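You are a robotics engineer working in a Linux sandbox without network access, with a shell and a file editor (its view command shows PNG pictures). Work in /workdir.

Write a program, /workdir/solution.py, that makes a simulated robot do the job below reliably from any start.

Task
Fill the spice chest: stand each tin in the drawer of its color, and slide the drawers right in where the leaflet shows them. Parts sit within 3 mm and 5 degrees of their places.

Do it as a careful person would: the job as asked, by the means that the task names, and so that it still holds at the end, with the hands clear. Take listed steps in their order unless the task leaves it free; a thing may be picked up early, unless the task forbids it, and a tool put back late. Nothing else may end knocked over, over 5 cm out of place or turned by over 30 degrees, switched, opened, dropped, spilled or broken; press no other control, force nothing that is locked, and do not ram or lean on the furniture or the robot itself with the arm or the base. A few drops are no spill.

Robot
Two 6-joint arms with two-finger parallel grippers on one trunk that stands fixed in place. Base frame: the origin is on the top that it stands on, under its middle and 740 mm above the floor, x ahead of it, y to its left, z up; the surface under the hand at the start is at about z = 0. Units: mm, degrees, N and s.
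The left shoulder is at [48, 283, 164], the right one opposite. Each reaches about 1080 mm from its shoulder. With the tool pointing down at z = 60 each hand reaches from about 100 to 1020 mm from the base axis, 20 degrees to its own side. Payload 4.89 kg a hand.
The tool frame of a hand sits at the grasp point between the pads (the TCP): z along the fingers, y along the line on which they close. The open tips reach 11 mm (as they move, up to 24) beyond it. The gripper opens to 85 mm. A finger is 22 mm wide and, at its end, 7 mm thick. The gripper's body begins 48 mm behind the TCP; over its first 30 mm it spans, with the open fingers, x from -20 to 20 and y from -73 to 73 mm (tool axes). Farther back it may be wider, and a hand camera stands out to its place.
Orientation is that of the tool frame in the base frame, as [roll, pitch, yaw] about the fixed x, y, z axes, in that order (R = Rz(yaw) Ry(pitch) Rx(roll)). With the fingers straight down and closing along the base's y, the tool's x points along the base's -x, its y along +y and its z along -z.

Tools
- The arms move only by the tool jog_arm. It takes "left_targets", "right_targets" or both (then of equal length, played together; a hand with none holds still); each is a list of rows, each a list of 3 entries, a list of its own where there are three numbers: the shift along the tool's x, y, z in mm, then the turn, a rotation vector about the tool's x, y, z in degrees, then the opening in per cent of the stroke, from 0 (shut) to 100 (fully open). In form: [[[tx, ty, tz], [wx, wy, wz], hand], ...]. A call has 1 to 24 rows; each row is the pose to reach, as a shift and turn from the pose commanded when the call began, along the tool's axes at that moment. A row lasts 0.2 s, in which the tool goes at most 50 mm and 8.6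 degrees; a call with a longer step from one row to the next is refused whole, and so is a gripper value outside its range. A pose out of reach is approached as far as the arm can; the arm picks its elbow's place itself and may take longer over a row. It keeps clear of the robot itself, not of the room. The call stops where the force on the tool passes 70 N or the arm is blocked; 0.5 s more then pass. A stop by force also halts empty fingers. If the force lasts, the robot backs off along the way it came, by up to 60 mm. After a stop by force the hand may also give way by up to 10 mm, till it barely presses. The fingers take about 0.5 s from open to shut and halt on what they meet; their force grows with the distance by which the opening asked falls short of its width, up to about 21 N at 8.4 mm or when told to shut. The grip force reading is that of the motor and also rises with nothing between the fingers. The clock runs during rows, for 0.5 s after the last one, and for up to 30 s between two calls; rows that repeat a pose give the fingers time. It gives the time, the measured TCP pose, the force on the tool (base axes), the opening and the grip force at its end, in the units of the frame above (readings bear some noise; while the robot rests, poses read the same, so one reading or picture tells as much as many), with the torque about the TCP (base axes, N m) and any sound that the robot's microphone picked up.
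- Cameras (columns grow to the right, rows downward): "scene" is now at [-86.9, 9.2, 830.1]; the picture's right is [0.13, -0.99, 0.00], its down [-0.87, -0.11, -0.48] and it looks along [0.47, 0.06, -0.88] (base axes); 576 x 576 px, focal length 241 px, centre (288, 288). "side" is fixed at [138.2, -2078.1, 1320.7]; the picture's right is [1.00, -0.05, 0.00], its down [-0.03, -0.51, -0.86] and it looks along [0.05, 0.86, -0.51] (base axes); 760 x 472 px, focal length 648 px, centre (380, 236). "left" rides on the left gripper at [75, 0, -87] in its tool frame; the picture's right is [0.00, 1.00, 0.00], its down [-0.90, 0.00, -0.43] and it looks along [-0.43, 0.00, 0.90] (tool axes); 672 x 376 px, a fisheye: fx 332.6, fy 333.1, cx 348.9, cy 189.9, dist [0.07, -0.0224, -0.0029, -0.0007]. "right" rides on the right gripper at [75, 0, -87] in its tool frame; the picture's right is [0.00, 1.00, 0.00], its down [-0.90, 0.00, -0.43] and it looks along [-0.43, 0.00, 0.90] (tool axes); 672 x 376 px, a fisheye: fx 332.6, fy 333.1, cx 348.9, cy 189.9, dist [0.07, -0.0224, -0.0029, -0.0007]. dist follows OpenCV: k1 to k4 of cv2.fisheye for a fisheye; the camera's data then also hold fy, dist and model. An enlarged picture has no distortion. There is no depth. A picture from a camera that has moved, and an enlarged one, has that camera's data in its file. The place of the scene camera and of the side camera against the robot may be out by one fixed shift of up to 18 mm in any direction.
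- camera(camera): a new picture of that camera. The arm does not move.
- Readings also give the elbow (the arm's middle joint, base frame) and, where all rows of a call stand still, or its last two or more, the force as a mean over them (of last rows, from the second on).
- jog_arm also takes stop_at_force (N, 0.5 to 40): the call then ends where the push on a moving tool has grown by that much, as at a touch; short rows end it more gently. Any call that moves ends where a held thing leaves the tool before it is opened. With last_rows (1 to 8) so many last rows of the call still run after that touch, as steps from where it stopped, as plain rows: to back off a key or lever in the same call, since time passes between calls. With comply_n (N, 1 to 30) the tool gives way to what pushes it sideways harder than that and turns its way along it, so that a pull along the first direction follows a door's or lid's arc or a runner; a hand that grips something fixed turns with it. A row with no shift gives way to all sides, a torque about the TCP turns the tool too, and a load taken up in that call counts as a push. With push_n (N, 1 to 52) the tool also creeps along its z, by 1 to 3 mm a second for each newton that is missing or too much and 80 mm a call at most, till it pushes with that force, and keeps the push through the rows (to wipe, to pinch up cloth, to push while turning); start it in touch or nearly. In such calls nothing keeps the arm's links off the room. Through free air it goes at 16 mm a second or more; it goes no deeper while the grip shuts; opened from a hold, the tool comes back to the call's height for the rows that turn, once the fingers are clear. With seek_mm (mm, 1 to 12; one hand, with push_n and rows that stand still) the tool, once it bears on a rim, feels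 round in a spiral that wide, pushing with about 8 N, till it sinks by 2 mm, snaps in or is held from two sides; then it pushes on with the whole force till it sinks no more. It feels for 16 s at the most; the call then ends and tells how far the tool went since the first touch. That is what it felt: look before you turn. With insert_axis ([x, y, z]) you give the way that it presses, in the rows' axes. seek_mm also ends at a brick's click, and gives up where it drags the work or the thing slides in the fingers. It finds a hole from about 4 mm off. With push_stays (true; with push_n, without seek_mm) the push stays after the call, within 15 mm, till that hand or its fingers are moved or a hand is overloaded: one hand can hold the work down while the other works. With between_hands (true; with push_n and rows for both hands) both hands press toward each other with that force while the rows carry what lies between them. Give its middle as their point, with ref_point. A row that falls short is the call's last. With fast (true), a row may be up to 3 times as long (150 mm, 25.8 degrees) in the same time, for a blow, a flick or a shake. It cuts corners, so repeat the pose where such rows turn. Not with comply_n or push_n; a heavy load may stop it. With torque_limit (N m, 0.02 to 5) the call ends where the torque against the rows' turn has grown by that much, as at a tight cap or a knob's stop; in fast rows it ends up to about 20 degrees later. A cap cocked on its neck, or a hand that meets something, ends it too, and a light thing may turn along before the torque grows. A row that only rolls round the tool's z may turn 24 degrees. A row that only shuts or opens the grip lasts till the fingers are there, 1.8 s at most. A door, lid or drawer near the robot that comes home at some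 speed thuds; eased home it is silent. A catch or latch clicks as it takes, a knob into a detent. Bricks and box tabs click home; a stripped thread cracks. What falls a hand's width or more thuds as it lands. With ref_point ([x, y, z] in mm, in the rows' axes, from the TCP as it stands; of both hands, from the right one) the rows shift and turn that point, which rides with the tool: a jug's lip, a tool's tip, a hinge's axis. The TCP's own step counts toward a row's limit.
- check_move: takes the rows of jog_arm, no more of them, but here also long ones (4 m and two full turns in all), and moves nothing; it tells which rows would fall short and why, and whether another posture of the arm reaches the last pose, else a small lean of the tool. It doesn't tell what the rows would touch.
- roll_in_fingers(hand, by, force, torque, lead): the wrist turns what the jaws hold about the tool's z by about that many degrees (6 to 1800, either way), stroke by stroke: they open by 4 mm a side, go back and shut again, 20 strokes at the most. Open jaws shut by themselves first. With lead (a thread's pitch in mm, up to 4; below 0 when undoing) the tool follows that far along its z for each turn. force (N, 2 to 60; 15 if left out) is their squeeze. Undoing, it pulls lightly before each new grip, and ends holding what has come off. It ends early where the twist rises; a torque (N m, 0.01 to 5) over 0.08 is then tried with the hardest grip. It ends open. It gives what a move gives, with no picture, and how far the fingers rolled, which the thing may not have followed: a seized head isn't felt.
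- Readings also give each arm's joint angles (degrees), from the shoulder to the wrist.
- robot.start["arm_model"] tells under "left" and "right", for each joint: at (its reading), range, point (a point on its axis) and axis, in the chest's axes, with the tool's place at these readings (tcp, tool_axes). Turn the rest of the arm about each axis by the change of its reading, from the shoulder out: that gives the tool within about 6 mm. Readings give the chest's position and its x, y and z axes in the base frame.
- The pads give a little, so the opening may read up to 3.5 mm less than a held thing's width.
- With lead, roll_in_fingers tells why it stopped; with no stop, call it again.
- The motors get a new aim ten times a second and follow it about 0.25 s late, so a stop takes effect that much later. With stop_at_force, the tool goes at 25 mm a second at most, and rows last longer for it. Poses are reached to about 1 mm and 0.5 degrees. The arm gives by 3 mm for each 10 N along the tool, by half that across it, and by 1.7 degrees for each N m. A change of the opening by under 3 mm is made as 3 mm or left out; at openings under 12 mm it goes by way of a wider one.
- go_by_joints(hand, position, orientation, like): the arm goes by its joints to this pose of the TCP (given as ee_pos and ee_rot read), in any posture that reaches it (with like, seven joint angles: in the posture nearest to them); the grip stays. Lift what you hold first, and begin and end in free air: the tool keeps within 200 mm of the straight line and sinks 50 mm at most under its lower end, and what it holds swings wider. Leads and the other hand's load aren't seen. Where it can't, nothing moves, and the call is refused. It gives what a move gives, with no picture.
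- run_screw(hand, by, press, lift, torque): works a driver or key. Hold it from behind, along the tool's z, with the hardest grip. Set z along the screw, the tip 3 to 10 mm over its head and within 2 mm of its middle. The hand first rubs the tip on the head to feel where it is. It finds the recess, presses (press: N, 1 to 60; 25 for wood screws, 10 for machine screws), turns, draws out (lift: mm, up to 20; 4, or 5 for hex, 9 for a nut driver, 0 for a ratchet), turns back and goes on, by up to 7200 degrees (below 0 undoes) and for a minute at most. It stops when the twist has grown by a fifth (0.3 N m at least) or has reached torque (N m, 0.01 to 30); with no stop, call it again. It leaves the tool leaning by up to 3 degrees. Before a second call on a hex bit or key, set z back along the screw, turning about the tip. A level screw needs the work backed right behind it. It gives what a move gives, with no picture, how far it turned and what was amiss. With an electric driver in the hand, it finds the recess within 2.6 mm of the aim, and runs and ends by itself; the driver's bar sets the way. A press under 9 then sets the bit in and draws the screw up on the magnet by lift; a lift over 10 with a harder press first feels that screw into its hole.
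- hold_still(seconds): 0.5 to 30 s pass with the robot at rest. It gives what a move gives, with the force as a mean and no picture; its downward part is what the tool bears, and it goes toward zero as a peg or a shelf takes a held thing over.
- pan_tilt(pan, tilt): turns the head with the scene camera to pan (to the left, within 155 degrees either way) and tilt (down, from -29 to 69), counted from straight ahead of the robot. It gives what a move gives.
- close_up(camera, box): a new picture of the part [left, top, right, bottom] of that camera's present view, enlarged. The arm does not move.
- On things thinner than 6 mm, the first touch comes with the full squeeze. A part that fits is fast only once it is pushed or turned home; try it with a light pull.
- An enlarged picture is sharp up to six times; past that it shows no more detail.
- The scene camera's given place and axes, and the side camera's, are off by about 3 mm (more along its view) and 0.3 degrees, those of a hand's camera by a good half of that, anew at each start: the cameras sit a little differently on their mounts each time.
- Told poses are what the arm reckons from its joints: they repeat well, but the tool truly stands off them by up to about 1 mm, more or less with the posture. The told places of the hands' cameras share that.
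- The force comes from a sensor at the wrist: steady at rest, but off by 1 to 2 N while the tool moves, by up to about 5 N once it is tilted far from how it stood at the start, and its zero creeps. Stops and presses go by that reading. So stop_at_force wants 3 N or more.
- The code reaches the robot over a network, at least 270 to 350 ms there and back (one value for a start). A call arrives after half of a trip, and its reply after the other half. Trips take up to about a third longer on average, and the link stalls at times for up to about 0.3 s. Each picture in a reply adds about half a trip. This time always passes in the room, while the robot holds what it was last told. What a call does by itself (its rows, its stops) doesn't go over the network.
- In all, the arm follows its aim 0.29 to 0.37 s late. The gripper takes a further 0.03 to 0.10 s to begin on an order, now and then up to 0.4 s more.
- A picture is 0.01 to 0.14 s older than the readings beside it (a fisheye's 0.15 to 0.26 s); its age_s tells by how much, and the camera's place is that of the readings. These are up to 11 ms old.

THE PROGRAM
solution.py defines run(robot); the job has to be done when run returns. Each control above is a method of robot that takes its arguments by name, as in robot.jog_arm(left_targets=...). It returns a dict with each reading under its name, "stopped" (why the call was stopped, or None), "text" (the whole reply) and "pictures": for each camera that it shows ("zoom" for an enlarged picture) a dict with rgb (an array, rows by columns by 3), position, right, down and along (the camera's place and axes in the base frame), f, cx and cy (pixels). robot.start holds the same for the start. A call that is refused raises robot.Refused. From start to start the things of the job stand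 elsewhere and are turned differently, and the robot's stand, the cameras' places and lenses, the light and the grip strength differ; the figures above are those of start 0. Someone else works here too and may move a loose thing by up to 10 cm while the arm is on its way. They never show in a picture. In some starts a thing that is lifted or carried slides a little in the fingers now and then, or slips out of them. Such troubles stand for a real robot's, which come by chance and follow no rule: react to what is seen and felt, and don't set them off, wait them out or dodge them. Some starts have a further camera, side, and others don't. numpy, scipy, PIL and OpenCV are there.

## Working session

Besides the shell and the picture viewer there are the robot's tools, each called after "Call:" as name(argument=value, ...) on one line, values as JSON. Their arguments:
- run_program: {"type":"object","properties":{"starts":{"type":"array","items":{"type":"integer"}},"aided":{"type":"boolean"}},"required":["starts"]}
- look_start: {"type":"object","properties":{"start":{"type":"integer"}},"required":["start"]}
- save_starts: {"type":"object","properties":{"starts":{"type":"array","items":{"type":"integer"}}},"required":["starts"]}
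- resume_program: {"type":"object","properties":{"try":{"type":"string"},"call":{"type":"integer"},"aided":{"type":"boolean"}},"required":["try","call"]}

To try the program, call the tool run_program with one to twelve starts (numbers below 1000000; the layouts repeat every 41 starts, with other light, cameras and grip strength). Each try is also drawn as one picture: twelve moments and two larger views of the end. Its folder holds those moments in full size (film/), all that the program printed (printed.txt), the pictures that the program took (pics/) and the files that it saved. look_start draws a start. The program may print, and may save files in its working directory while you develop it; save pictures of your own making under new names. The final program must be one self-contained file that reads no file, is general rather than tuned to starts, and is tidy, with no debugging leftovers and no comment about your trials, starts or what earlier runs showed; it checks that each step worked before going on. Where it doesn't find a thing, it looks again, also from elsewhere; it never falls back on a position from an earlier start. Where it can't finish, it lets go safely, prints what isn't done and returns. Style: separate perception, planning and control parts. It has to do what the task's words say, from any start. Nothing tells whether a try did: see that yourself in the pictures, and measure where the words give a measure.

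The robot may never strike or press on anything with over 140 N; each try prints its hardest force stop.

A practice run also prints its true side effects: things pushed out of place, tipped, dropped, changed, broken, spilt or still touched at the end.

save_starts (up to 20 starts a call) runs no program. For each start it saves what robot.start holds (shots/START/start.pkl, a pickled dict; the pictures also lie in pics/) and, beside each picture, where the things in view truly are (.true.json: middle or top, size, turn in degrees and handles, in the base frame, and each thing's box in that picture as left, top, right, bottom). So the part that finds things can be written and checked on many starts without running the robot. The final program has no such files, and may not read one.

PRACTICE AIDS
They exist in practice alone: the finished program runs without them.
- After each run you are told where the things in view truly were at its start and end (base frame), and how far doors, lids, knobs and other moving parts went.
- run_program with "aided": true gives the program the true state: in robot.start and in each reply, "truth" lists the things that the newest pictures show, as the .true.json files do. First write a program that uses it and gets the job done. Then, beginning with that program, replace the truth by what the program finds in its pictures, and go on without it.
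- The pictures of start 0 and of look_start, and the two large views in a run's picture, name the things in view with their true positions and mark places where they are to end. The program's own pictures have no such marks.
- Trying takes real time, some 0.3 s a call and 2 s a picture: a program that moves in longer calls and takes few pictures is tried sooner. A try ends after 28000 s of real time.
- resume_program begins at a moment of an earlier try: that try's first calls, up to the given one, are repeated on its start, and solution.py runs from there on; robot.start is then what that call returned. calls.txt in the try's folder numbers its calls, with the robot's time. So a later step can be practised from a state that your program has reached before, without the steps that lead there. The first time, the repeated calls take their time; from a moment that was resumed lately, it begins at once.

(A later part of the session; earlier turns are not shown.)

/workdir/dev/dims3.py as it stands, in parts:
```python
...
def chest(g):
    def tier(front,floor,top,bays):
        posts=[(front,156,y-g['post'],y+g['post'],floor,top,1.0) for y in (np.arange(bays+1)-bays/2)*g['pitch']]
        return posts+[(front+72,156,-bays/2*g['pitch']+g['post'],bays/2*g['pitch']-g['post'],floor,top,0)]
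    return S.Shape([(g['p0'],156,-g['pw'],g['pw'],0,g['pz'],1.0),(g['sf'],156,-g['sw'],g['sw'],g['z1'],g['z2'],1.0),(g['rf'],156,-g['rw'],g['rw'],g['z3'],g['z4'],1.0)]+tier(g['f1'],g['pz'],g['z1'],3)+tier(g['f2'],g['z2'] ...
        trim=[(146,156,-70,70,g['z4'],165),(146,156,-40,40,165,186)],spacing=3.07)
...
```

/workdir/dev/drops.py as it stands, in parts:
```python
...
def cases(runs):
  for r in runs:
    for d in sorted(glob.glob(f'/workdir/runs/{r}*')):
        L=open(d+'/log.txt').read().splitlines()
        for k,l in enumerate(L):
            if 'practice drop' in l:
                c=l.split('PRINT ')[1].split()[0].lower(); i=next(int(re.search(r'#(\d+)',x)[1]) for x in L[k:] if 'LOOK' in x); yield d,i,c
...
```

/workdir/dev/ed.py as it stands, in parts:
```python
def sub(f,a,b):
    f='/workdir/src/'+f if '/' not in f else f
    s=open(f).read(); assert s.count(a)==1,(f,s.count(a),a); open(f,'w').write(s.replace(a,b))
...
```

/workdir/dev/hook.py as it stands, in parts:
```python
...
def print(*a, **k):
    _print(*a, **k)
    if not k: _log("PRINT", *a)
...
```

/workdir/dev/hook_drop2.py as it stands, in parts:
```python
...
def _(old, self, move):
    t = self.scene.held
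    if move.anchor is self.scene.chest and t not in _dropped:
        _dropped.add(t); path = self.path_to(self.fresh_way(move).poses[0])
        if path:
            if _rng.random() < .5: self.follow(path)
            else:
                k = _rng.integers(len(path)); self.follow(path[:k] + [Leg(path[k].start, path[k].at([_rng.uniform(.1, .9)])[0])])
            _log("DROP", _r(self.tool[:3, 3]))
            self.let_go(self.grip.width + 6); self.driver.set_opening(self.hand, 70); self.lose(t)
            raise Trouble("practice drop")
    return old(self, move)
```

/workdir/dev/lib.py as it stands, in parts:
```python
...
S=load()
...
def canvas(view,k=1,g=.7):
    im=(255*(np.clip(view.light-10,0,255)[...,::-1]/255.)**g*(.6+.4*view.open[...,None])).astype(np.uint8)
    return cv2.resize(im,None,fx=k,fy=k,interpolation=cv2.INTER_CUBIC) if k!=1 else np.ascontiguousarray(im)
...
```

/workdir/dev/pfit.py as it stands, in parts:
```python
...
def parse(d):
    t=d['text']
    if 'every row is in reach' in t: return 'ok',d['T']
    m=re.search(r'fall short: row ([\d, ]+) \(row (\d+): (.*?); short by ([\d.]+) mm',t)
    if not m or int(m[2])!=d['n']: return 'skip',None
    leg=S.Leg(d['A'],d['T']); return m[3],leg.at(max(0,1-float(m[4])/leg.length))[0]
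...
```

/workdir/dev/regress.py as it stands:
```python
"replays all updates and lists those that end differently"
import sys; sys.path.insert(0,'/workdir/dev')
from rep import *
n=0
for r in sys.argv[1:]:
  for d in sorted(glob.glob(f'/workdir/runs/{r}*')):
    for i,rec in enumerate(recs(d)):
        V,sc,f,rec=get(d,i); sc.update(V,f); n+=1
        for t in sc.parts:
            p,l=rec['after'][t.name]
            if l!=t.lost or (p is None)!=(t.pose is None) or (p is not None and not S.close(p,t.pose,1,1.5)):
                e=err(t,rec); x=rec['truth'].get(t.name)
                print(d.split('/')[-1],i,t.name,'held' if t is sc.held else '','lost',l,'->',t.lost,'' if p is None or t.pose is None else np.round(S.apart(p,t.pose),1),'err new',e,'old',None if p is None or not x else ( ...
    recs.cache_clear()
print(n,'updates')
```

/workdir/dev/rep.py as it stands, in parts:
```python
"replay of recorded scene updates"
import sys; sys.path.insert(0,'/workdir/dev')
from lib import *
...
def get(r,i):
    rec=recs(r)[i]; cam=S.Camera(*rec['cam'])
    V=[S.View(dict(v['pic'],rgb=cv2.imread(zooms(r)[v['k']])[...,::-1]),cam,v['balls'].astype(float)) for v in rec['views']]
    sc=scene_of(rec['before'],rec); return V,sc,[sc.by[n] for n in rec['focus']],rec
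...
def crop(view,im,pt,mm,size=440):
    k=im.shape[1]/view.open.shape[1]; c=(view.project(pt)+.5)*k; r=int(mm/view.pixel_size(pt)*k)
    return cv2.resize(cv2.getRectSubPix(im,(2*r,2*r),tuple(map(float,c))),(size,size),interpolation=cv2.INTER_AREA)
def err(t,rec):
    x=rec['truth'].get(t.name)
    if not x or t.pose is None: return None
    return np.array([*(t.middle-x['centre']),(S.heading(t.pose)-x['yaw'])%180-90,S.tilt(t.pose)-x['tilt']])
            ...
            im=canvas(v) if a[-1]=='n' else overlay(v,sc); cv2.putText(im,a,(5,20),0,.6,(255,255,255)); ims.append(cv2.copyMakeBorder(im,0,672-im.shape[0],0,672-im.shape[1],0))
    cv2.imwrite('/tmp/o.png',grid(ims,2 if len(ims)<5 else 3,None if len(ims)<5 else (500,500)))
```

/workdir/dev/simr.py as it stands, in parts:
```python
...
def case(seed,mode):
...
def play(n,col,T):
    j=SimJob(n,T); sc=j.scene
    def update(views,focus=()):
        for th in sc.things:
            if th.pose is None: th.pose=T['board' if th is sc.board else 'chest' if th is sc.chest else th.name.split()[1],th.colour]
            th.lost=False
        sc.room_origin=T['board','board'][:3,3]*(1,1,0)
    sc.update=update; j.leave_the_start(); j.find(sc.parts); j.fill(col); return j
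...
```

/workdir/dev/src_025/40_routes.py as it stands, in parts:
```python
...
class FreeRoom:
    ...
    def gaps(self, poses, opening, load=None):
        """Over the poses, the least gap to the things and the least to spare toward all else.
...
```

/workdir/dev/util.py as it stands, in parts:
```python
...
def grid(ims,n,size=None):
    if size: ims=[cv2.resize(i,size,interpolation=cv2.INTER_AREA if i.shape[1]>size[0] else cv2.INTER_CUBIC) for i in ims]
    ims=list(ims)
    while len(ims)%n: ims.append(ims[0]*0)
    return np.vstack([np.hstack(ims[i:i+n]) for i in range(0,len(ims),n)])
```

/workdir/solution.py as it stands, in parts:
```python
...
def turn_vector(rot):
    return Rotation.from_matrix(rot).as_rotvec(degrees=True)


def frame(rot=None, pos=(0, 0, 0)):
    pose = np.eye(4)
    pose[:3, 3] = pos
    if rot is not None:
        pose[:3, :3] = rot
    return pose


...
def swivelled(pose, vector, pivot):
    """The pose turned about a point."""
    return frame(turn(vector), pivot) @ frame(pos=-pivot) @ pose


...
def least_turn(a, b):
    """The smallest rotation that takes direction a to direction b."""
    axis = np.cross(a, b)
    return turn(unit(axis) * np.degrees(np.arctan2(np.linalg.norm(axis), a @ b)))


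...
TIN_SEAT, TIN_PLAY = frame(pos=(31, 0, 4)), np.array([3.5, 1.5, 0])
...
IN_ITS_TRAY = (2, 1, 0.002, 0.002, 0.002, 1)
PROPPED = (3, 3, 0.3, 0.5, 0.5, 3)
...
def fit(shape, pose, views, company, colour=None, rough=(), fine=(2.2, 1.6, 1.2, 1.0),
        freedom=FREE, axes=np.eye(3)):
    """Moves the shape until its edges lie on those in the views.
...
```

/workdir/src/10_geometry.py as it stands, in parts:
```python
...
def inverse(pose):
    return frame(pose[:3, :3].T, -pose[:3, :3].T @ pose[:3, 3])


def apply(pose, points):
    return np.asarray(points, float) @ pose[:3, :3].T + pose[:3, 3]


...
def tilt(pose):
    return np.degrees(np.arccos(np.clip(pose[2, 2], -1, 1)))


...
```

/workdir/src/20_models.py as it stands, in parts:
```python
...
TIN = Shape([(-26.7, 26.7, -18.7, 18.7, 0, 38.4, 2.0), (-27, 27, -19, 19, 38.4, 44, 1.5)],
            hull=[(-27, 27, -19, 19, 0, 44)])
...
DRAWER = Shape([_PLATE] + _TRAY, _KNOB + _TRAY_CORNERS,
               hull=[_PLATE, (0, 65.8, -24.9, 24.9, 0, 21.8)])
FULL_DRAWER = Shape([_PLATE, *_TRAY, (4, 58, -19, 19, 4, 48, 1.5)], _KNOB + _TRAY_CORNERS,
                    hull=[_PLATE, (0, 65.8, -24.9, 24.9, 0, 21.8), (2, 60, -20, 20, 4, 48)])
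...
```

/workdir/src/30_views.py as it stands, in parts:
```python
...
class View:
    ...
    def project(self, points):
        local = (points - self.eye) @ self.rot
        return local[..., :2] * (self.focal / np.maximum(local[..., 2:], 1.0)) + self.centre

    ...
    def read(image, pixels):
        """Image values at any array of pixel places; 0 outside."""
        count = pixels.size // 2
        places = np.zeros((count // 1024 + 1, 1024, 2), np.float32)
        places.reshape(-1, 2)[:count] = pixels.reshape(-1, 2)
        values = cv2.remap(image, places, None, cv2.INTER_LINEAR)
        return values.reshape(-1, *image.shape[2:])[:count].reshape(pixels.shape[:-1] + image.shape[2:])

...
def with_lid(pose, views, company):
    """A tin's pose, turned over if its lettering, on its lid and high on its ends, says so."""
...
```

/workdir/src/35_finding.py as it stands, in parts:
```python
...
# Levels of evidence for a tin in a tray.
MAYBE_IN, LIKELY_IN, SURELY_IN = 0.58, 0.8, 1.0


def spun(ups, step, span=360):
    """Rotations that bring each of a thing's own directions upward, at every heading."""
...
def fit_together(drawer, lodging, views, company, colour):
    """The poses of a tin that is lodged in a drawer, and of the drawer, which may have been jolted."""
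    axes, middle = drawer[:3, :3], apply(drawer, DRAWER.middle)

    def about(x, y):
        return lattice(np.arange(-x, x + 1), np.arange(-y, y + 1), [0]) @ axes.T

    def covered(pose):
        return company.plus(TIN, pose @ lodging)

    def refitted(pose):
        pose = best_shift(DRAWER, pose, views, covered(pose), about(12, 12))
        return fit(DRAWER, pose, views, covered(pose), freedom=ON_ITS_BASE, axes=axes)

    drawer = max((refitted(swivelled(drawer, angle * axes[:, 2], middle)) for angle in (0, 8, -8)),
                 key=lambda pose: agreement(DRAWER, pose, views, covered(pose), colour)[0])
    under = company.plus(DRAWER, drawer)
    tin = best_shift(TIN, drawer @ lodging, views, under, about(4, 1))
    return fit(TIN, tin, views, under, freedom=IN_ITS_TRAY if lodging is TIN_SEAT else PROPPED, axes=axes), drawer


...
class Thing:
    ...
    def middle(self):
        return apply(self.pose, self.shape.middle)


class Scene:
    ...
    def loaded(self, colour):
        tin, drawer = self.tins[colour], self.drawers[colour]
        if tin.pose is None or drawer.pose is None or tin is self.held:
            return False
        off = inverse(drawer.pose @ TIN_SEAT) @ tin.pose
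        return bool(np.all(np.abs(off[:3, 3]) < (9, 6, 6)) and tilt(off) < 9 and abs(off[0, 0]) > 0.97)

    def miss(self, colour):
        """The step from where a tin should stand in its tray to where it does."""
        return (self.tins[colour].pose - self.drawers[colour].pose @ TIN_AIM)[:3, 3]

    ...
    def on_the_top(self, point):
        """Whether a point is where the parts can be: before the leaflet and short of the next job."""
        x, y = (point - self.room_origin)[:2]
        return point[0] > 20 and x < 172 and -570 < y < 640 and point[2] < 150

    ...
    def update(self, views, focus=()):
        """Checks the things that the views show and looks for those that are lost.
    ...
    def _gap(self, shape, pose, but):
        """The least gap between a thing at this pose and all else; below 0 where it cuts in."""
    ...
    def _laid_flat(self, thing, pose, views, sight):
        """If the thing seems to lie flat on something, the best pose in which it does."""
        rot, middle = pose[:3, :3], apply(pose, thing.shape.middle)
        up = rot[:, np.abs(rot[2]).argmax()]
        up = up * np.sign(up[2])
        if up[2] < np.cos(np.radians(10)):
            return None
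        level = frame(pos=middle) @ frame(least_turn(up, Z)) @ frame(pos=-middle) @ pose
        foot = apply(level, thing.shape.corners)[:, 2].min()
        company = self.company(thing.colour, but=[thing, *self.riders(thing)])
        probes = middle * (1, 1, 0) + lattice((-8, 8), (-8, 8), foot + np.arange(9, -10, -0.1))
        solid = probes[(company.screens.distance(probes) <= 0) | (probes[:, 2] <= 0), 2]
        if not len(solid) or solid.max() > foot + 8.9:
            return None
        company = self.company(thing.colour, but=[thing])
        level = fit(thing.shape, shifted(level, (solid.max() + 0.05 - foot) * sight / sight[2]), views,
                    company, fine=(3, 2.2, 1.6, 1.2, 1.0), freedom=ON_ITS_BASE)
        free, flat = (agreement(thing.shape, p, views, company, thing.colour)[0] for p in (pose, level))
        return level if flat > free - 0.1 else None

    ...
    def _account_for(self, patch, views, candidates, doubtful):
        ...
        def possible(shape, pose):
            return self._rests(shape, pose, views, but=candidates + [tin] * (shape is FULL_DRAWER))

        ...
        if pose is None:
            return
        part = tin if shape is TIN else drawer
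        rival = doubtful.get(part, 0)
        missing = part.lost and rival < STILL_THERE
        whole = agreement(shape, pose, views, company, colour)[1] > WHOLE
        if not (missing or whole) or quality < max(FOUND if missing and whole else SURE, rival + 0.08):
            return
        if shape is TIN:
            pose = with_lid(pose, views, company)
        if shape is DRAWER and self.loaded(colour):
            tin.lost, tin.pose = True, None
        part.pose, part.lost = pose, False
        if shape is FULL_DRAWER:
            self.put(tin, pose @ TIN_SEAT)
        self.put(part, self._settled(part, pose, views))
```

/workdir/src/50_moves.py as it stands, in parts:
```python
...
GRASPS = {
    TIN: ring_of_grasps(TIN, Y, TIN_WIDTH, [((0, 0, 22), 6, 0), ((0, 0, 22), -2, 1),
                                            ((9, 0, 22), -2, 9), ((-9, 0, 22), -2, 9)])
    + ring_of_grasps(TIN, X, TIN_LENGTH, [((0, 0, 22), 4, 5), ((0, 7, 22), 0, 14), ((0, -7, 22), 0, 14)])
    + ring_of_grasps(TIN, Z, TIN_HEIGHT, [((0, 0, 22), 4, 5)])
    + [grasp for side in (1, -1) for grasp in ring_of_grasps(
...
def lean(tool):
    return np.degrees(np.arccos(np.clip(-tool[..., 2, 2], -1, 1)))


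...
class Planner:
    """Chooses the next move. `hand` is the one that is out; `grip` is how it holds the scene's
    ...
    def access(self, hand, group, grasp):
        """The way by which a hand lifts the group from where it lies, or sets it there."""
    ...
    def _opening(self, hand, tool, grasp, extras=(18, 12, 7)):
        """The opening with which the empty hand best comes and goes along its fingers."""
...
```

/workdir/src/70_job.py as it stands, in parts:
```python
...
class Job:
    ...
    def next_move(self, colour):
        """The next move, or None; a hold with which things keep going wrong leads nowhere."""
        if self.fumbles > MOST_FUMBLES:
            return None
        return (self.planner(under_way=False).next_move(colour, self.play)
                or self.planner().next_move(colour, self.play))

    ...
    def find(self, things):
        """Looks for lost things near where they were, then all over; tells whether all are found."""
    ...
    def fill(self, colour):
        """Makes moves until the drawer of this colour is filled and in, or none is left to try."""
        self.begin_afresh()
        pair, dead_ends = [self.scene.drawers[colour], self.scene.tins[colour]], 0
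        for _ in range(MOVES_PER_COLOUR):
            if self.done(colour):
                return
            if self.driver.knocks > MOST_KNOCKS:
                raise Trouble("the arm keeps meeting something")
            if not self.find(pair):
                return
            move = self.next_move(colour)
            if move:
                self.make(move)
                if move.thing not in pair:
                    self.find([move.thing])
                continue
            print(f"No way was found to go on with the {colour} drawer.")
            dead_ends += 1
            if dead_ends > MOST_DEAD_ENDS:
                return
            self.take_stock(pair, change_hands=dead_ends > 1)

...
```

```bash
cd /workdir && cat > /tmp/e.py <<'EOF'
import sys; sys.path.insert(0,'/workdir/dev')
from ed import *
sub('35_finding.py','''        if shape is TIN:
            pose = with_lid(pose, views, company)
        if shape is DRAWER and''','''        if shape is TIN:
            pose = with_lid(pose, views, company)
        if shape is FULL_DRAWER and tilt(pose) > SPILLING_TILT and possible(DRAWER, pose):
            shape = DRAWER
        if shape is DRAWER and''')
sub('35_finding.py','''MAYBE_IN, LIKELY_IN, SURELY_IN = 0.58, 0.8, 1.0
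''','''MAYBE_IN, LIKELY_IN, SURELY_IN = 0.58, 0.8, 1.0
# A drawer that is tilted further than this has lost its tin, unless it lies on it.
SPILLING_TILT = 100
''')
EOF
python3 /tmp/e.py; awk '/Cream drawer: practice drop/{f=1} f' runs/027_start6025/log.txt | grep -v " jog " | grep "cream\|Cream\|MOVE\|PRINT\|LOOK" | head -60| cut -c1-150; cat > /tmp/g.py <<'EOF'
import sys; sys.path.insert(0,'/workdir/dev')
from rep import *
import re
ims=[]
for d in sorted(glob.glob('/workdir/runs/027*')):
    L=open(d+'/log.txt').read().splitlines()
    for k,l in enumerate(L):
        if 'practice drop' in l:
            c=l.split('PRINT ')[1].split()[0].lower(); i=next(int(re.search(r'#(\d+)',x)[1]) for x in L[k:] if 'LOOK' in x)
            V,sc,f,rec=get(d,i); sc.update(V,f); t,dr=sc.tins[c],sc.drawers[c]; x=rec['truth'].get(c+' tin'); y=rec['truth'].get(c+' drawer')
            e=lambda p: 'LOST' if p.lost else None if err(p,rec) is None else err(p,rec)[[0,1,2,4]].round()
            print(len(ims),d[-4:],i,c,'tilts',x and x['tilt'],y and y['tilt'],'tin',e(t),'drawer',e(dr),sc.loaded(c),flush=True)
            m=np.array((y or x)['centre'],float); v=min(V,key=lambda v:abs(v.project(m)[0]-336)); im=crop(v,canvas(v,3),m,110,320); cv2.putText(im,str(len(ims)),(5,20),0,.7,(0,255,255),2); ims.append(im)
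cv2.imwrite('/tmp/o.png',grid(ims,5))
EOF
python3 /tmp/g.py
```

```text
[665|1516] PRINT Cream drawer: practice drop.
[670|1521] LOOK #141 4.2s held=None
[670|1521]       cream drawer  q-1.00 [236.0, 56.0, 39.0] d [-121.8, -12.9, -6.3] 170.8 err [-0.3, 0.2, -0.3] yaw 0.1 tilt 170.9/171
[670|1521]       cream tin LOST q-1.00   
[678|1538] LOOK #142 5.5s held=None
[678|1538]       cream tin LOST q-1.00   
[688|1562] LOOK #143 0.8s held=None
[688|1562]       cream tin LOST q-1.00   
[697|1580] LOOK #144 8.5s held=None
[697|1580]       cream tin LOST q-1.00   
[706|1606] LOOK #145 17.5s held=None
[706|1606]       cream tin LOST q-1.00   
[706|1606] PRINT The cream tin was not found.
[708|1627] LOOK #146 0.2s held=None
[708|1627]       cream tin LOST q-1.00   
[716|1639] LOOK #147 0.7s held=None
[716|1639]       cream tin LOST q-1.00   
[725|1656] LOOK #148 5.3s held=None
[725|1656]       cream tin LOST q-1.00   
[734|1680] LOOK #149 13.5s held=None
[734|1680]       cream tin LOST q-1.00   
[743|1710] LOOK #150 4.2s held=None
[743|1710]       cream tin  q-1.00 [442.0, 722.0, 33.0]  err [214.9, 664.2, -3.1] yaw 25.0 tilt 131.3/180
[743|1710] MOVE cream drawer left -> [201.0, 80.0, 80.0] w49.8 c8 lean 45
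[747|1728] LOOK #151 1.0s held=None
[747|1728]       cream drawer  q0.86 [236.0, 55.0, 39.0] d [0.8, -1.3, 0.1] 0.2 err [0.5, -1.1, -0.2] yaw 0.1 tilt 171.1/171
[753|1743] LOOK #152 0.3s held=cream drawer
[753|1743]       cream drawer  q0.89 [230.0, 80.0, 133.0] d [0.2, -0.1, -0.9] 0.6 err [-0.2, -0.8, 0.1] yaw -20.8 tilt 89.1/89
[753|1743]       cream tin  q1.00 [227.0, 56.0, 36.0] d [-215.0, -665.8, 3.1] 162.0 err [-0.1, -0.6, -0.0] yaw 0.4 tilt 180.0/180
[753|1743] PRINT Cream drawer: the cream drawer cannot go where it was meant to.
[753|1743] MOVE cream drawer left -> [225.0, 146.0, 80.0] w49.8 c0.0 lean 44
[755|1751] LOOK #153 1.0s held=cream drawer
[755|1751]       cream drawer  q0.87 [249.0, 160.0, 134.0] d [-0.1, -0.1, 0.1] 0.2 err [-0.1, -1.0, -0.3] yaw 9.4 tilt 90.5/90
[758|1757] LOOK #154 0.9s held=cream drawer
[758|1757]       cream drawer  q0.83 [250.0, 160.0, 70.0] d [-0.1, 0.0, -0.1] 0.0 err [0.1, -1.2, -0.2] yaw -66.3 tilt 89.9/90
[763|1766] LOOK #155 0.2s held=None
[763|1766]       cream drawer  q0.90 [250.0, 160.0, 58.0] d [0.2, 0.3, -0.6] 0.6 err [0.8, -0.7, -0.6] yaw -3.0 tilt 90.0/90
[763|1766] MOVE cream drawer left -> [230.0, 159.0, 14.0] w57.0 c14 lean 45
[767|1779] LOOK #156 5.3s held=None
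[767|1779]       cream drawer  q0.69 [249.0, 161.0, 58.0] d [-0.7, 0.6, 0.0] 1.0 err [0.1, -0.1, -0.6] yaw 14.7 tilt 90.0/90
[773|1799] LOOK #157 1.4s held=cream drawer
[773|1799]       cream drawer  q0.88 [229.0, 179.0, 118.0] d [-0.4, -0.7, -0.2] 0.1 err [-0.6, -0.9, 0.5] yaw 0.2 tilt 0.2/0
[776|1806] LOOK #158 0.1s held=cream drawer
[776|1806]       cream drawer  q0.90 [230.0, 180.0, 54.0] d [-0.0, -0.0, -0.0] 0.0 err [0.1, -0.9, 0.1] yaw -0.3 tilt 0.1/0
[781|1814] LOOK #159 0.7s held=None
[781|1814]       cream drawer  q0.87 [229.0, 179.0, 43.0] d [-0.5, -0.9, -0.4] 0.2 err [-0.7, -1.5, -0.5] yaw 0.3 tilt 0.0/0
[781|1814] MOVE cream tin right -> [230.0, 82.0, 33.0] w54.0 c5 lean 45
[786|1831] LOOK #160 0.4s held=None
[786|1831]       cream tin  q0.75 [228.0, 56.0, 36.0] d [0.9, -0.3, 0.0] 0.0 err [0.8, -0.9, -0.0] yaw 0.4 tilt 180.0/180
[792|1846] LOOK #161 0.9s held=cream tin
[792|1846]       cream tin  q0.74 [231.0, 60.0, 108.0] d [-0.1, 0.3, -1.2] 0.1 err [0.6, 0.1, 0.4] yaw 52.2 tilt 90.2/90
[795|1853] LOOK #162 0.1s held=cream tin
[795|1853]       cream tin  q1.00 [231.0, 60.0, 45.0]  err [0.7, -0.3, 0.8] yaw -21.3 tilt 90.2/90
[800|1860] LOOK #163 0.5s held=None
[800|1860]       cream tin  q0.81 [230.0, 59.0, 33.0] d [0.3, -1.8, -0.7] 0.3 err [0.4, -1.3, 0.0] yaw 36.3 tilt 90.0/90
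[800|1860] MOVE cream tin right -> [230.0, 60.0, 14.0] w54.0 c5 lean 45
[803|1870] LOOK #164 1.7s held=None
[803|1870]       cream tin  q0.69 [229.0, 58.0, 33.0] d [-1.3, -0.6, 0.0] 0.1 err [-0.9, -1.9, 0.0] yaw 36.4 tilt 90.0/90
[809|1886] LOOK #165 0.1s held=cream tin
[809|1886]       cream tin  q0.90 [229.0, 59.0, 108.0] d [-0.1, -1.1, -3.8] 1.2 err [-0.6, -0.8, -1.1] yaw 0.4 tilt 1.3/0
0 6022 9 red tilts 0 0 tin [3. 0. 0. 0.] drawer [ 0. -1. -0.  0.] True
1 6022 32 yellow tilts 0 0 tin [ 0. -1.  0.  0.] drawer [ 0. -0. -0.  0.] True
2 6022 55 blue tilts 0 0 tin [ 0. -1.  0.  0.] drawer [-1.  0. -0.  0.] True
3 6022 68 green tilts 137 90 tin [ -2.  -1.  -4. -16.] drawer [ 1. -1.  1. -0.] False
4 6022 113 cream tilts 0 0 tin [-0. -3. -0.  0.] drawer [-0. -0. -1.  0.] True
5 6023 11 red tilts 0 0 tin [ 1. -1. -0.  0.] drawer [-0. -1. -1.  0.] True
6 6023 35 yellow tilts 41 41 tin [ 4. -1.  2.  0.] drawer [-0. -0. -0.  0.] True
7 6023 56 blue tilts 0 0 tin [-1. -1.  0.  0.] drawer [-0. -1. -0.  0.] True
8 6023 69 green tilts 180 152 tin LOST drawer [-1. -1.  0.  1.] False
9 6023 86 cream tilts 180 0 tin [ 0. -0.  0. -0.] drawer [-1. -2. -0.  0.] False
10 6025 11 red tilts 90 90 tin [-2. -1.  6.  8.] drawer [ 1.  1.  2. -0.] False
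11 6025 56 yellow tilts 45 45 tin [2. 3. 4. 0.] drawer [-0.  1.  1.  0.] True
12 6025 73 blue tilts 42 42 tin [3. 1. 2. 0.] drawer [ 0.  0. -0.  0.] True
13 6025 102 green tilts 90 90 tin [-1. -1. -0.  0.] drawer [-0. -1.  1. -0.] False
14 6025 141 cream tilts 180 171 tin LOST drawer [-0.  0. -0. -0.] False
15 6026 15 red tilts 0 0 tin [ 0. -1. -0.  0.] drawer [ 1. -0. -1.  0.] True
16 6026 40 yellow tilts 0 0 tin [ 1.  2. -0.  0.] drawer [ 1.  0. -1.  0.] True
17 6026 64 blue tilts 0 0 tin [-1.  0.  0.  0.] drawer [-1.  0. -0.  0.] True
18 6026 84 green tilts 0 0 tin [-1. -1.  0.  0.] drawer [ 1. -0. -0.  0.] True
19 6026 97 cream tilts 0 0 tin [ 1. -0. -0.  0.] drawer [ 1. -0. -1.  0.] True
```

View /tmp/o.png

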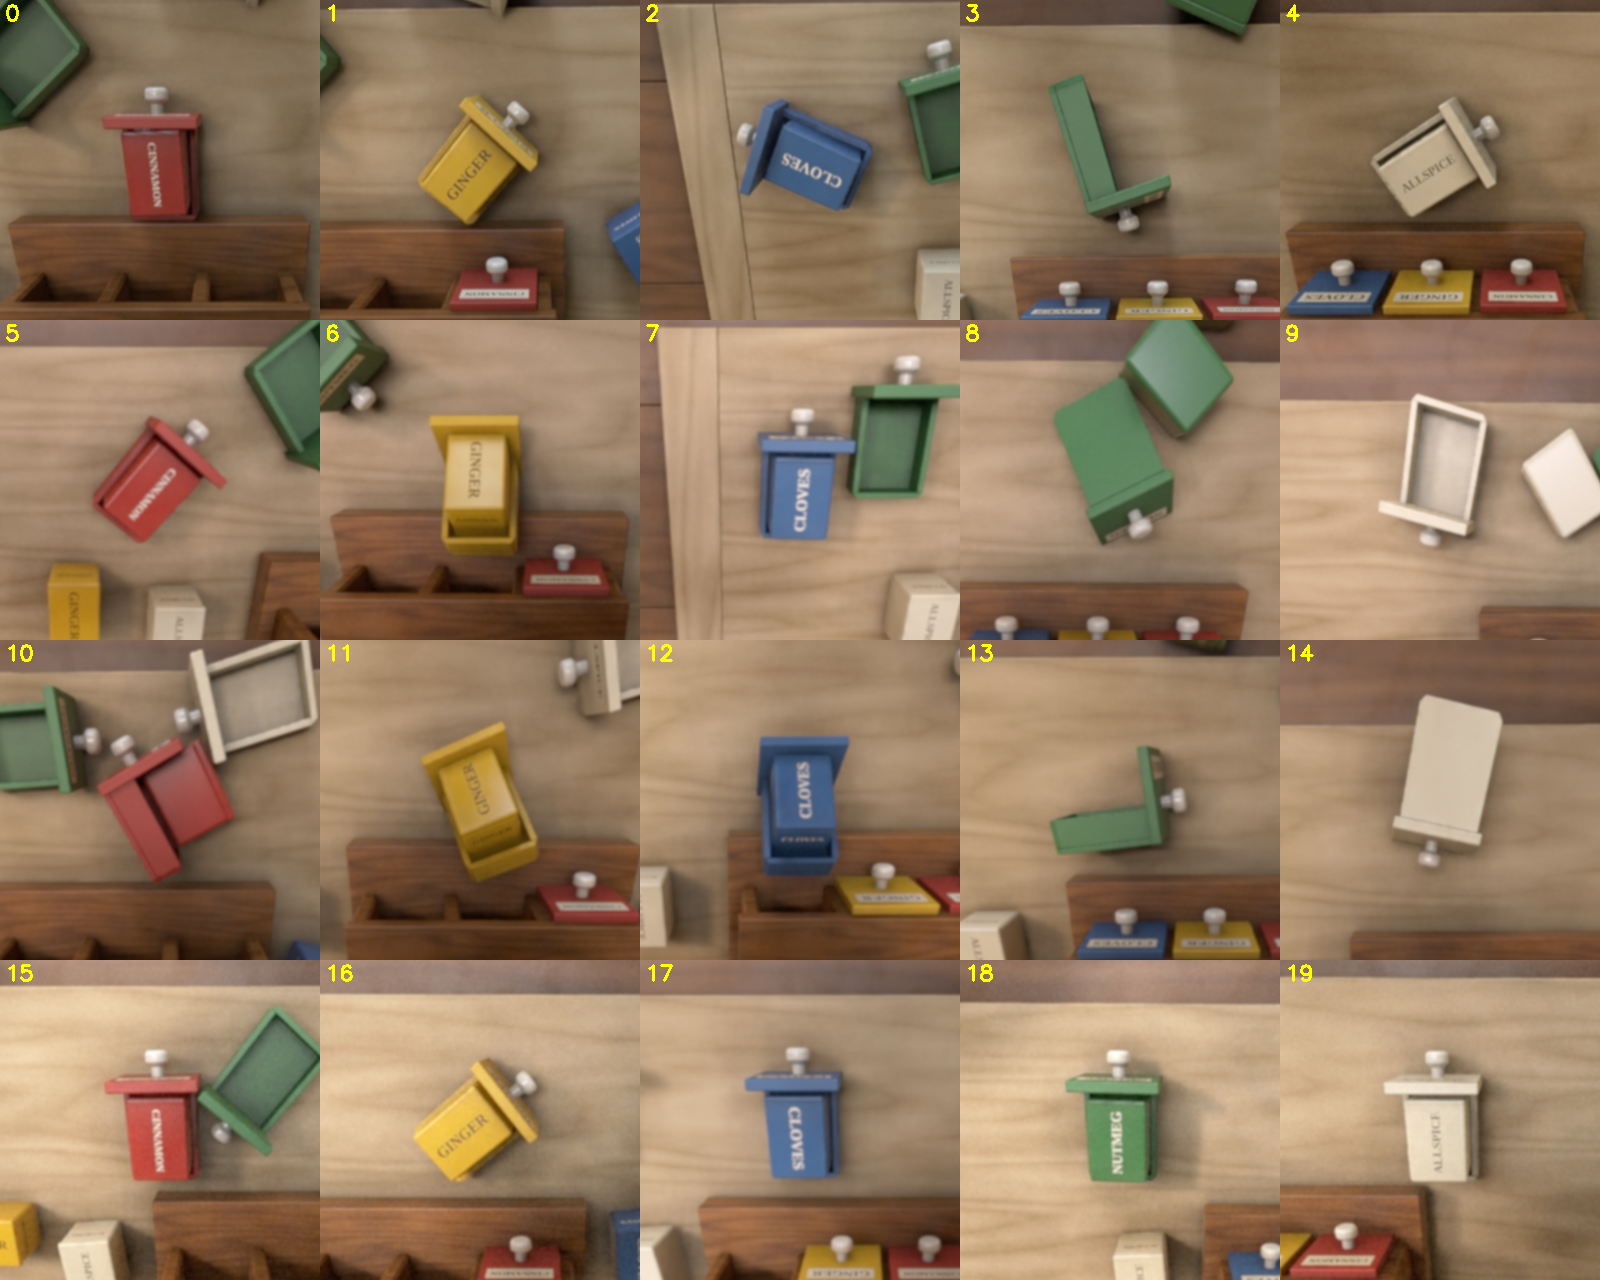

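```bash
cd /workdir && cat > /tmp/e.py <<'EOF'
import sys; sys.path.insert(0,'/workdir/dev')
from ed import *
sub('35_finding.py','-570 < y < 640','abs(y) < 570')
sub('35_finding.py','''    def miss(self, colour):''','''    def overturned(self, colour):
        """Whether a drawer is known to lie face down, so that its tin may be hidden under it."""
        drawer = self.drawers[colour]
        return not (drawer.lost or self.chest.lost) and tilt(drawer.pose) > SPILLING_TILT

    def miss(self, colour):''')
sub('70_job.py','''            if not self.find(pair):
''','''            if not self.find(pair) and not self.scene.overturned(colour):
''')
EOF
python3 /tmp/e.py; ./build.sh final; cat > /tmp/g.py <<'EOF'
import sys; sys.path.insert(0,'/workdir/dev')
from rep import *
for r,i,c in (('027_start6025',145,'cream'),('027_start6023',69,'green'),('027_start6023',74,'green')):
    V,sc,f,rec=get(r,i); t,d=sc.tins[c],sc.drawers[c]
    if i==74: t.pose,t.lost=None,True
    sc.update(V,f); t0=time.time(); print(len(V),t.lost,err(t,rec),d.lost,sc.overturned(c))
    m=S.Planner(sc,'right').next_move(c,1.5) or S.Planner(sc,'right',margin=0).next_move(c,1.5)
    print(m and (m.thing.name,m.hand,m.grasp.width,round(S.tilt(m.target))),round(time.time()-t0))
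EOF
python3 /tmp/g.py; head -5 dev/simr.py | cut -c1-200; tail -14 dev/simr.py | cut -c1-200
```

```text
2422 solution.py
4 True None False True
('cream drawer', 'left', 49.8, 90) 2
2 True None False True
('green drawer', 'right', 57.0, 90) 3
4 False [ 0.24 -0.46  0.01  0.31  0.  ] False True
('green drawer', 'right', 57.0, 90) 2
"offline: one colour with one part moved or dropped at random"
import sys,time; sys.path.insert(0,'/workdir/dev')
from sim import *
def drop_on(sh,p,others):
    p=S.shifted(p,(70-S.apply(p,sh.corners)[:,2].min())*S.Z)
            if th.pose is None: th.pose=T['board' if th is sc.board else 'chest' if th is sc.chest else th.name.split()[1],th.colour]
            th.lost=False
        sc.room_origin=T['board','board'][:3,3]*(1,1,0)
    sc.update=update; j.leave_the_start(); j.find(sc.parts); j.fill(col); return j
if __name__=='__main__':
    S.MOVES_PER_COLOUR=10; S.OVERSHOOT=0; mode=sys.argv[1]; bad=0
    for seed in map(int,sys.argv[2:]):
        msgs=[]; S.print=lambda *a: msgs.append(a[0])
        n,col,kind,T,txt=case(seed,mode); t0=time.time()
        try: j=play(n,col,T); ok=j.done(col); log=j.log
        except S.Trouble as e: ok=False; log=[str(e)]
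        bad+=not ok
        if not ok or len(log)>5 or msgs or time.time()-t0>25: print(seed,'L',n,'OK' if ok else 'FAIL',round(time.time()-t0),'s',txt,' '.join(log)[:150],list(dict.fromkeys(msgs))[:2],flush=True)
    print(mode,'bad',bad,'of',len(sys.argv)-2)
```

```bash
cd /workdir && (timeout 570 python3 dev/simr.py move $(seq 1000 1120) > /tmp/s1.txt 2>&1 & timeout 570 python3 dev/simr.py drop $(seq 1000 1090) > /tmp/s2.txt 2>&1; wait; cut -c1-220 /tmp/s1.txt | tail -12; cut -c1-220 /tmp/s2.txt | tail -12)
```

```text
1036 L 16 FAIL 9 s tin cream [ 455. -142.   36.] up [0. 0. 1.] yaw -5 stage:cdR(w50,c5,l15) ['No way was found to go on with the cream drawer.']
1044 L 22 OK 3 s tin yellow [ 472. -174.   36.] up [0. 0. 1.] yaw -110 stage:gdR stage:ydR(w50,c5,l15) stage:ytR(w54,c5,l0) seat:ytR ins:ydR Pr []
move bad 1 of 121
1049 L 38 OK 4 s tin blue [265.  36.  33.] up [0. 1. 0.] yaw -67 stage:gdR stage:bdR(w7,c12,l0) stage:btR(w54,c5,l45) seat:btR ins:bdR Pr []
1050 L 20 OK 5 s drawer blue [268. -37.  52.] up [ 0.4  0.  -0.9] yaw 162 stage:gdR stage:bdL(w73,c40,l45) stage:bdR(w7,c16,l45) seat:btR ins:bdR Pr []
1062 L 27 OK 4 s tin green [119. 111.  27.] up [1. 0. 0.] yaw 11 stage:gdR stage:gtR stage:gtR(w38,c1,l45) seat:gtR ins:gdR Pr []
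1063 L 13 OK 7 s tin red [327. 326.  36.] up [ 0.  0. -1.] yaw -53 stage:rtL(w54,c14,l45) stage:rtL(w54,c5,l45) stage:rtL(w54,c5,l45) stage:rtL(w54,c14,l45) stage:rtL(w54,c14,l45) stage:rtL(w54,c5,l45) seat:rtR ins:rd ['
1064 L 28 OK 6 s tin blue [ 200. -135.   36.] up [ 0.  0. -1.] yaw 18 stage:bdR(w50,c5,l15) stage:btL(w54,c14,l45) stage:btL(w54,c14,l45) seat:btL ins:bdL Pl []
1066 L 39 OK 4 s drawer yellow [271. 189.  43.] up [ 0. -1.  0.] yaw 107 stage:gdR stage:ydR(w7,c16,l0) stage:ydR(w7,c16,l45) seat:ytR ins:ydR Pr []
1067 L 25 OK 5 s tin red [362. 399.  41.] up [1. 0. 0.] yaw 103 stage:cdR stage:rdR stage:rtR stage:rtR(w38,c0,l45) seat:rtR ins:rdR Pr []
1072 L 32 OK 7 s tin green [261. 334.  33.] up [ 0. -1.  0.] yaw -145 stage:gdR(w7,c12,l15) stage:gtR(w54,c5,l0) stage:gtL(w54,c5,l45) seat:gtL seat:gtL seat:gtR ins:gdR Pr ['Green tin: there is no free way for the arm.'
1082 L 13 OK 8 s drawer yellow [196. 222.  52.] up [ 0.4  0.  -0.9] yaw -21 stage:ydR(w50,c0,l6) stage:ydL(w73,c40,l45) stage:ydL(w7,c16,l45) stage:ydL(w7,c16,l45) stage:ydL(w7,c16,l45) seat:ytR ins:ydR Pr ['Yellow drawe
1086 L 37 OK 3 s tin blue [ 224. -207.   33.] up [ 0. -1.  0.] yaw 36 stage:gdR stage:bdR(w50,c5,l15) stage:btR(w54,c5,l45) seat:btR ins:bdR Pr []
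1088 L 25 OK 3 s tin blue [ 258. -183.   33.] up [0. 1. 0.] yaw -126 stage:gdR stage:bdR(w50,c5,l30) stage:btR(w54,c5,l45) seat:btR ins:bdR Pr []
drop bad 0 of 91
```

```bash
cd /workdir && (timeout 560 python3 dev/simn.py 8 $(seq 0 20) > /tmp/s1.txt 2>&1 & timeout 560 python3 dev/simn.py 8 $(seq 21 40) > /tmp/s2.txt 2>&1; wait; cat /tmp/s1.txt /tmp/s2.txt | grep -c OK; cat /tmp/s1.txt /tmp/s2.txt | awk 'NF>6'); awk 'length>112{print FILENAME": "FNR": "length}' src/*.py; python3 -m pyflakes solution.py 2>&1 | head; python3 - <<'EOF'
import ast,re,collections
s=open('/workdir/solution.py').read(); t=ast.parse(s)
w=collections.Counter(re.findall(r'\w+',s))
names=set()
for n in ast.walk(t):
    if isinstance(n,(ast.FunctionDef,ast.ClassDef)): names.add(n.name)
    if isinstance(n,ast.Name) and isinstance(n.ctx,ast.Store): names.add(n.id)
print([n for n in names if w[n]<2])
EOF
```

```text
41
src/35_finding.py: 179: 114
python3.13: No module named pyflakes
[]
```

```bash
cd /workdir && cat dev/simr.py | sed -n 5,40p | cut -c1-220; cat > /tmp/g.py <<'EOF'
import sys; sys.path.insert(0,'/workdir/dev')
from simr import *
S.MOVES_PER_COLOUR=10; S.OVERSHOOT=0
n,col,kind,T,txt=case(1036,'move'); j=play(n,col,T); sc=j.scene; t=sc.tins[col]
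print('chest',sc.chest.pose[:3,3],'tin',t.middle,'in chest',S.apply(S.inverse(sc.chest.pose),t.middle),'gap',sc._gap(S.TIN,t.pose,[t,sc.board]))
for p in sc.parts: print(p.name,p.middle.round())
pl=S.Planner(sc,'right',margin=0)
for h in S.ARMS:
    res=[]
    for g in S.GRASPS[S.TIN]:
        tool=t.pose@g.tool
        if S.lean(tool)<52:
            room=pl.room(h,[t]); res.append((room.gaps(tool,g.width).round(1).tolist(),g.width,g.cost,round(S.lean(tool)),tool[:3,2].round(1).tolist(),pl._opening(h,tool,g),pl.access(h,[t],g) is not None))
    res.sort(key=lambda r:-min(r[0])); print(h); [print('  ',r) for r in res[:6]]
EOF
python3 /tmp/g.py
```

```text
    p=S.shifted(p,(70-S.apply(p,sh.corners)[:,2].min())*S.Z)
    while min(others.distance(S.apply(p,sh.skin)).min(),S.apply(p,sh.skin)[:,2].min())>0.1: p=S.shifted(p,-.25*S.Z)
    return p
def case(seed,mode):
    rs=np.random.RandomState(seed); n=rs.randint(41); T=true_poses(n); cols=list(S.LEAFLET); k=rs.randint(5); col=cols[k]
    for c in cols[:k]:
        T['drawer',c]=S.slid(T['chest','wood'],S.BAYS[S.LEAFLET[c]]); T['tin',c]=T['drawer',c]@S.TIN_SEAT
    kind=rs.choice(['tin','drawer']) if mode!='full' else 'drawer'
    SH=dict(tin=S.TIN,drawer=S.DRAWER,chest=S.CHEST,board=S.BOARD); sh=SH[kind]; p0=T[kind,col]
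    board=S.BOARD.boxes.at(T['board','board'])
    oth=[(SH[a],p) for (a,c),p in T.items() if a!='board' and (a,c)!=(kind,col)]
    others=S.Boxes.joined([s.hull.at(p) for s,p in oth]+[S.MAST_FOOT.where([0])])
    for _ in range(500):
        m=S.apply(p0,sh.middle)
        if mode=='move':
            m=m+rs.uniform(50,100)*(S.turn(rs.uniform(0,360)*S.Z)@S.X); R=S.turn((S.heading(p0)+rs.uniform(-15,15))*S.Z)
        else:
            goal=S.apply(T['chest','wood'],(-50,rs.uniform(-70,70),0)) if kind=='drawer' else T['drawer',col][:3,3]
            m=m+rs.uniform(0,1)*(goal-m)+rs.randn(3)*30
            ups=[S.Z,S.Y,-S.Y,S.X,-S.X,-S.Z] if kind=='tin' else [S.Z,S.Y,-S.Y,S.unit(np.array([1,0,.45])),S.unit(np.array([.45,0,-1.]))]
            if mode=='full': ups=[S.Z,S.Y,-S.Y]
            ui=rs.randint(len(ups)); R=S.turn(rs.uniform(0,360)*S.Z)@S.least_turn(ups[ui]+1e-9*np.array([1,2,3]),S.Z)
        p=drop_on(sh,S.frame(R,m-R@sh.middle),board); sk=S.apply(p,sh.skin)
        b=(np.abs(S.apply(S.inverse(T['board','board']),sk)[:,:2])-S.BOARD.high[:2]).max(1)
        cm=(np.abs(S.apply(S.inverse(T['board','board']),m)[:2])-S.BOARD.high[:2]).max()
        if b.min()<0<cm: continue
        if others.distance(sk).min()>4 and min(sh.hull.at(p).distance(S.apply(q,s.skin)).min() for s,q in oth)>4 and m[0]>70 and min(np.linalg.norm(sk[:,:2]-a.base[:2],axis=1).min() for a in S.ARMS.values())>80 and m[0]<
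    T[kind,col]=p
    if mode=='full': T['tin',col]=p@S.TIN_SEAT
    return n,col,kind,T,f"{kind} {col} {S.apply(p,sh.middle).round()} up {p[2,:3].round(1)} yaw {S.heading(p):.0f}"
def play(n,col,T):
    j=SimJob(n,T); sc=j.scene
    def update(views,focus=()):
        for th in sc.things:
            if th.pose is None: th.pose=T['board' if th is sc.board else 'chest' if th is sc.chest else th.name.split()[1],th.colour]
            th.lost=False
No way was found to go on with the cream drawer.
No way was found to go on with the cream drawer.
No way was found to go on with the cream drawer.
chest [330.5   0.   14. ] tin [ 454.9  -142.46   36.  ] in chest [ 124.4  -142.46   22.  ] gap 9.425401570945553
red drawer [390.  64.  70.]
yellow drawer [390.   0.  70.]
blue drawer [390. -64.  70.]
green drawer [430.  32. 134.]
cream drawer [230.  20.  42.]
red tin [400.  64.  68.]
yellow tin [400.   0.  68.]
blue tin [400. -64.  68.]
green tin [440.  32. 131.]
cream tin [ 455. -142.   36.]
left
   ([17.2, -0.5], 54.0, 14, 30, [0.0, 0.5, -0.9], None, False)
   ([17.2, -0.5], 54.0, 14, 30, [0.0, 0.5, -0.9], None, False)
   ([15.1, -1.4], 54.0, 14, 45, [0.1, 0.7, -0.7], None, False)
   ([15.1, -1.4], 54.0, 14, 45, [0.1, 0.7, -0.7], None, False)
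   ([12.3, -1.8], 54.0, 14, 30, [0.0, 0.5, -0.9], None, False)
   ([12.3, -1.8], 54.0, 14, 30, [0.0, 0.5, -0.9], None, False)
right
   ([17.2, -0.5], 54.0, 14, 30, [0.0, 0.5, -0.9], None, False)
   ([17.2, -0.5], 54.0, 14, 30, [0.0, 0.5, -0.9], None, False)
   ([15.1, -1.4], 54.0, 14, 45, [0.1, 0.7, -0.7], None, False)
   ([15.1, -1.4], 54.0, 14, 45, [0.1, 0.7, -0.7], None, False)
   ([12.3, -1.8], 54.0, 14, 30, [0.0, 0.5, -0.9], None, False)
   ([12.3, -1.8], 54.0, 14, 30, [0.0, 0.5, -0.9], None, False)
```

```bash
cd /workdir && cat > /tmp/e.py <<'EOF'
import sys; sys.path.insert(0,'/workdir/dev')
from ed import *
sub('35_finding.py','''    return fit(TIN, tin, views, under, freedom=IN_ITS_TRAY if lodging is TIN_SEAT else PROPPED, axes=axes), drawer''','''    freedom = IN_ITS_TRAY if lodging is TIN_SEAT else PROPPED
    return fit(TIN, tin, views, under, freedom=freedom, axes=axes), drawer''')
sub('35_finding.py','''level = frame(pos=middle) @ frame(least_turn(up, Z)) @ frame(pos=-middle) @ pose''','''level = swivelled(pose, turn_vector(least_turn(up, Z)), middle)''')
EOF
python3 /tmp/e.py; ./build.sh final; grep -n -i "hook\|pickle\|practice\|truth\|open(" solution.py; timeout 400 python3 dev/regress.py 023_start6004 023_start6012| cut -c1-140; cp solution.py dev/final_028.py; rm -rf dev/src_028; cp -r src dev/src_028; sed -n '/def update/,/def _seat/p' src/35_finding.py
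```

```text
2423 solution.py
023_start6004 7 cream tin  lost False -> False [3. 0.] err new [-0.98 -0.46  0.83  0.21  2.99] old [ 1.5 -0.3 -0.9]
023_start6004 25 green tin  lost False -> False [3. 0.] err new [-0.63 -1.11  0.09 -0.18  1.25] old [ 0.3  0.5 -2.2]
023_start6012 9 blue tin  lost False -> False [3. 0.] err new [-1.82 -1.09  0.24  0.04  1.22] old [-0.5  0.3 -2.1]
155 updates
    def update(self, views, focus=()):
        """Checks the things that the views show and looks for those that are lost.

        The things in `focus` are measured anew; the others only if they are seen to have moved.
        """
        if self.board.lost:
            self._find_board(views)
        if self.board.lost:
            return
        self.board.pose = fit(BOARD, self.board.pose, views, self.company("board", but=[self.board]),
                              fine=(4, 3, 2, 1.5), freedom=NUDGED)
        if self.chest.lost or self._follow(self.chest, views, self.chest in focus) < STILL_THERE:
            self._find_chest(views)
        if self.room_origin is None:
            return
        for tin, drawer in zip(self.tins.values(), self.drawers.values()):
            if tin.lost and tin.pose is not None and not drawer.lost:
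                self._search_tray(tin, drawer, views)
        doubtful = {}
        for part in sorted(self.parts, key=lambda part: part is not self.held):
            if not part.lost and (part in focus or part is not self.held):
                quality = self._follow(part, views, part in focus)
                if quality < (STILL_THERE if part in self.carried() else SURE) and part is not self.held:
                    doubtful[part] = quality
        for part in doubtful:
            part.lost = True
        for colour in LEAFLET:
            self._find_parts(colour, views, doubtful)
        for part, quality in doubtful.items():
            part.lost &= quality < STILL_THERE
        for tin, drawer in zip(self.tins.values(), self.drawers.values()):
            if not drawer.lost and self.loaded(tin.colour):
                self._confirm_load(tin, drawer, views)
            if not drawer.lost and tin.lost:
                self._search_tray(tin, drawer, views)
            if self.loaded(tin.colour):
                self._seat(tin, drawer)

    def _tray_in_view(self, tin, drawer, views):
        return agreement(TIN, drawer.pose @ TIN_SEAT, views, self.company(tin.colour, but=[tin]),
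                         tin.colour)[1] > 0.45

    def _confirm_load(self, tin, drawer, views):
        """Settles whether a tin still stands in its drawer, where its colour does not give it away."""
        tin.lost = False
        if not self._tray_in_view(tin, drawer, views):
            return
        others = self.company(tin.colour, but=[tin, drawer])
        seats = (fit(TIN, drawer.pose @ slid(TIN_SEAT, x * X), views, others.plus(DRAWER, drawer.pose),
                     freedom=IN_ITS_TRAY, axes=drawer.pose[:3, :3]) for x in (0, -3, 3))
        if all(support(seat, drawer.pose, views, others, tin.colour, drawer.pose) < MAYBE_IN for seat in seats):
            tin.pose, tin.lost = None, True

    def _search_tray(self, tin, drawer, views):
        """Looks for a missing tin in its drawer, and then for one that lies on top of it."""
        if len(views) < 2 or drawer is self.held or not self._tray_in_view(tin, drawer, views):
            return
        colour, others = tin.colour, self.company(tin.colour, but=[tin, drawer])

        def level(pair):
            return support(*pair, views, others, colour, rival=drawer.pose)

        pair = max((fit_together(drawer.pose, lodging, views, others, colour) for lodging in TIN_LODGINGS),
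                   key=level)
        if level(pair) < SURELY_IN:
            spot = apply(drawer.pose @ TIN_SEAT, TIN.middle)
            patch = min((Patch(view, spot, TIN.size, 1.0) for view in views), key=Patch.rank)
            on_top = identify([TIN], colour, patch, views, others.plus(DRAWER, drawer.pose),
                              lambda shape, pose: self._rests(shape, pose, views, but=[tin]))[2]
            if on_top is not None and level((on_top, drawer.pose)) > SURELY_IN:
                pair = on_top, drawer.pose
        if level(pair) < LIKELY_IN:
            return
        tin.pose, drawer.pose, tin.lost = *pair, False
        if not self.loaded(colour):
            tin.pose = with_lid(tin.pose, views, others)

    @staticmethod
    def _seat(tin, drawer):
```

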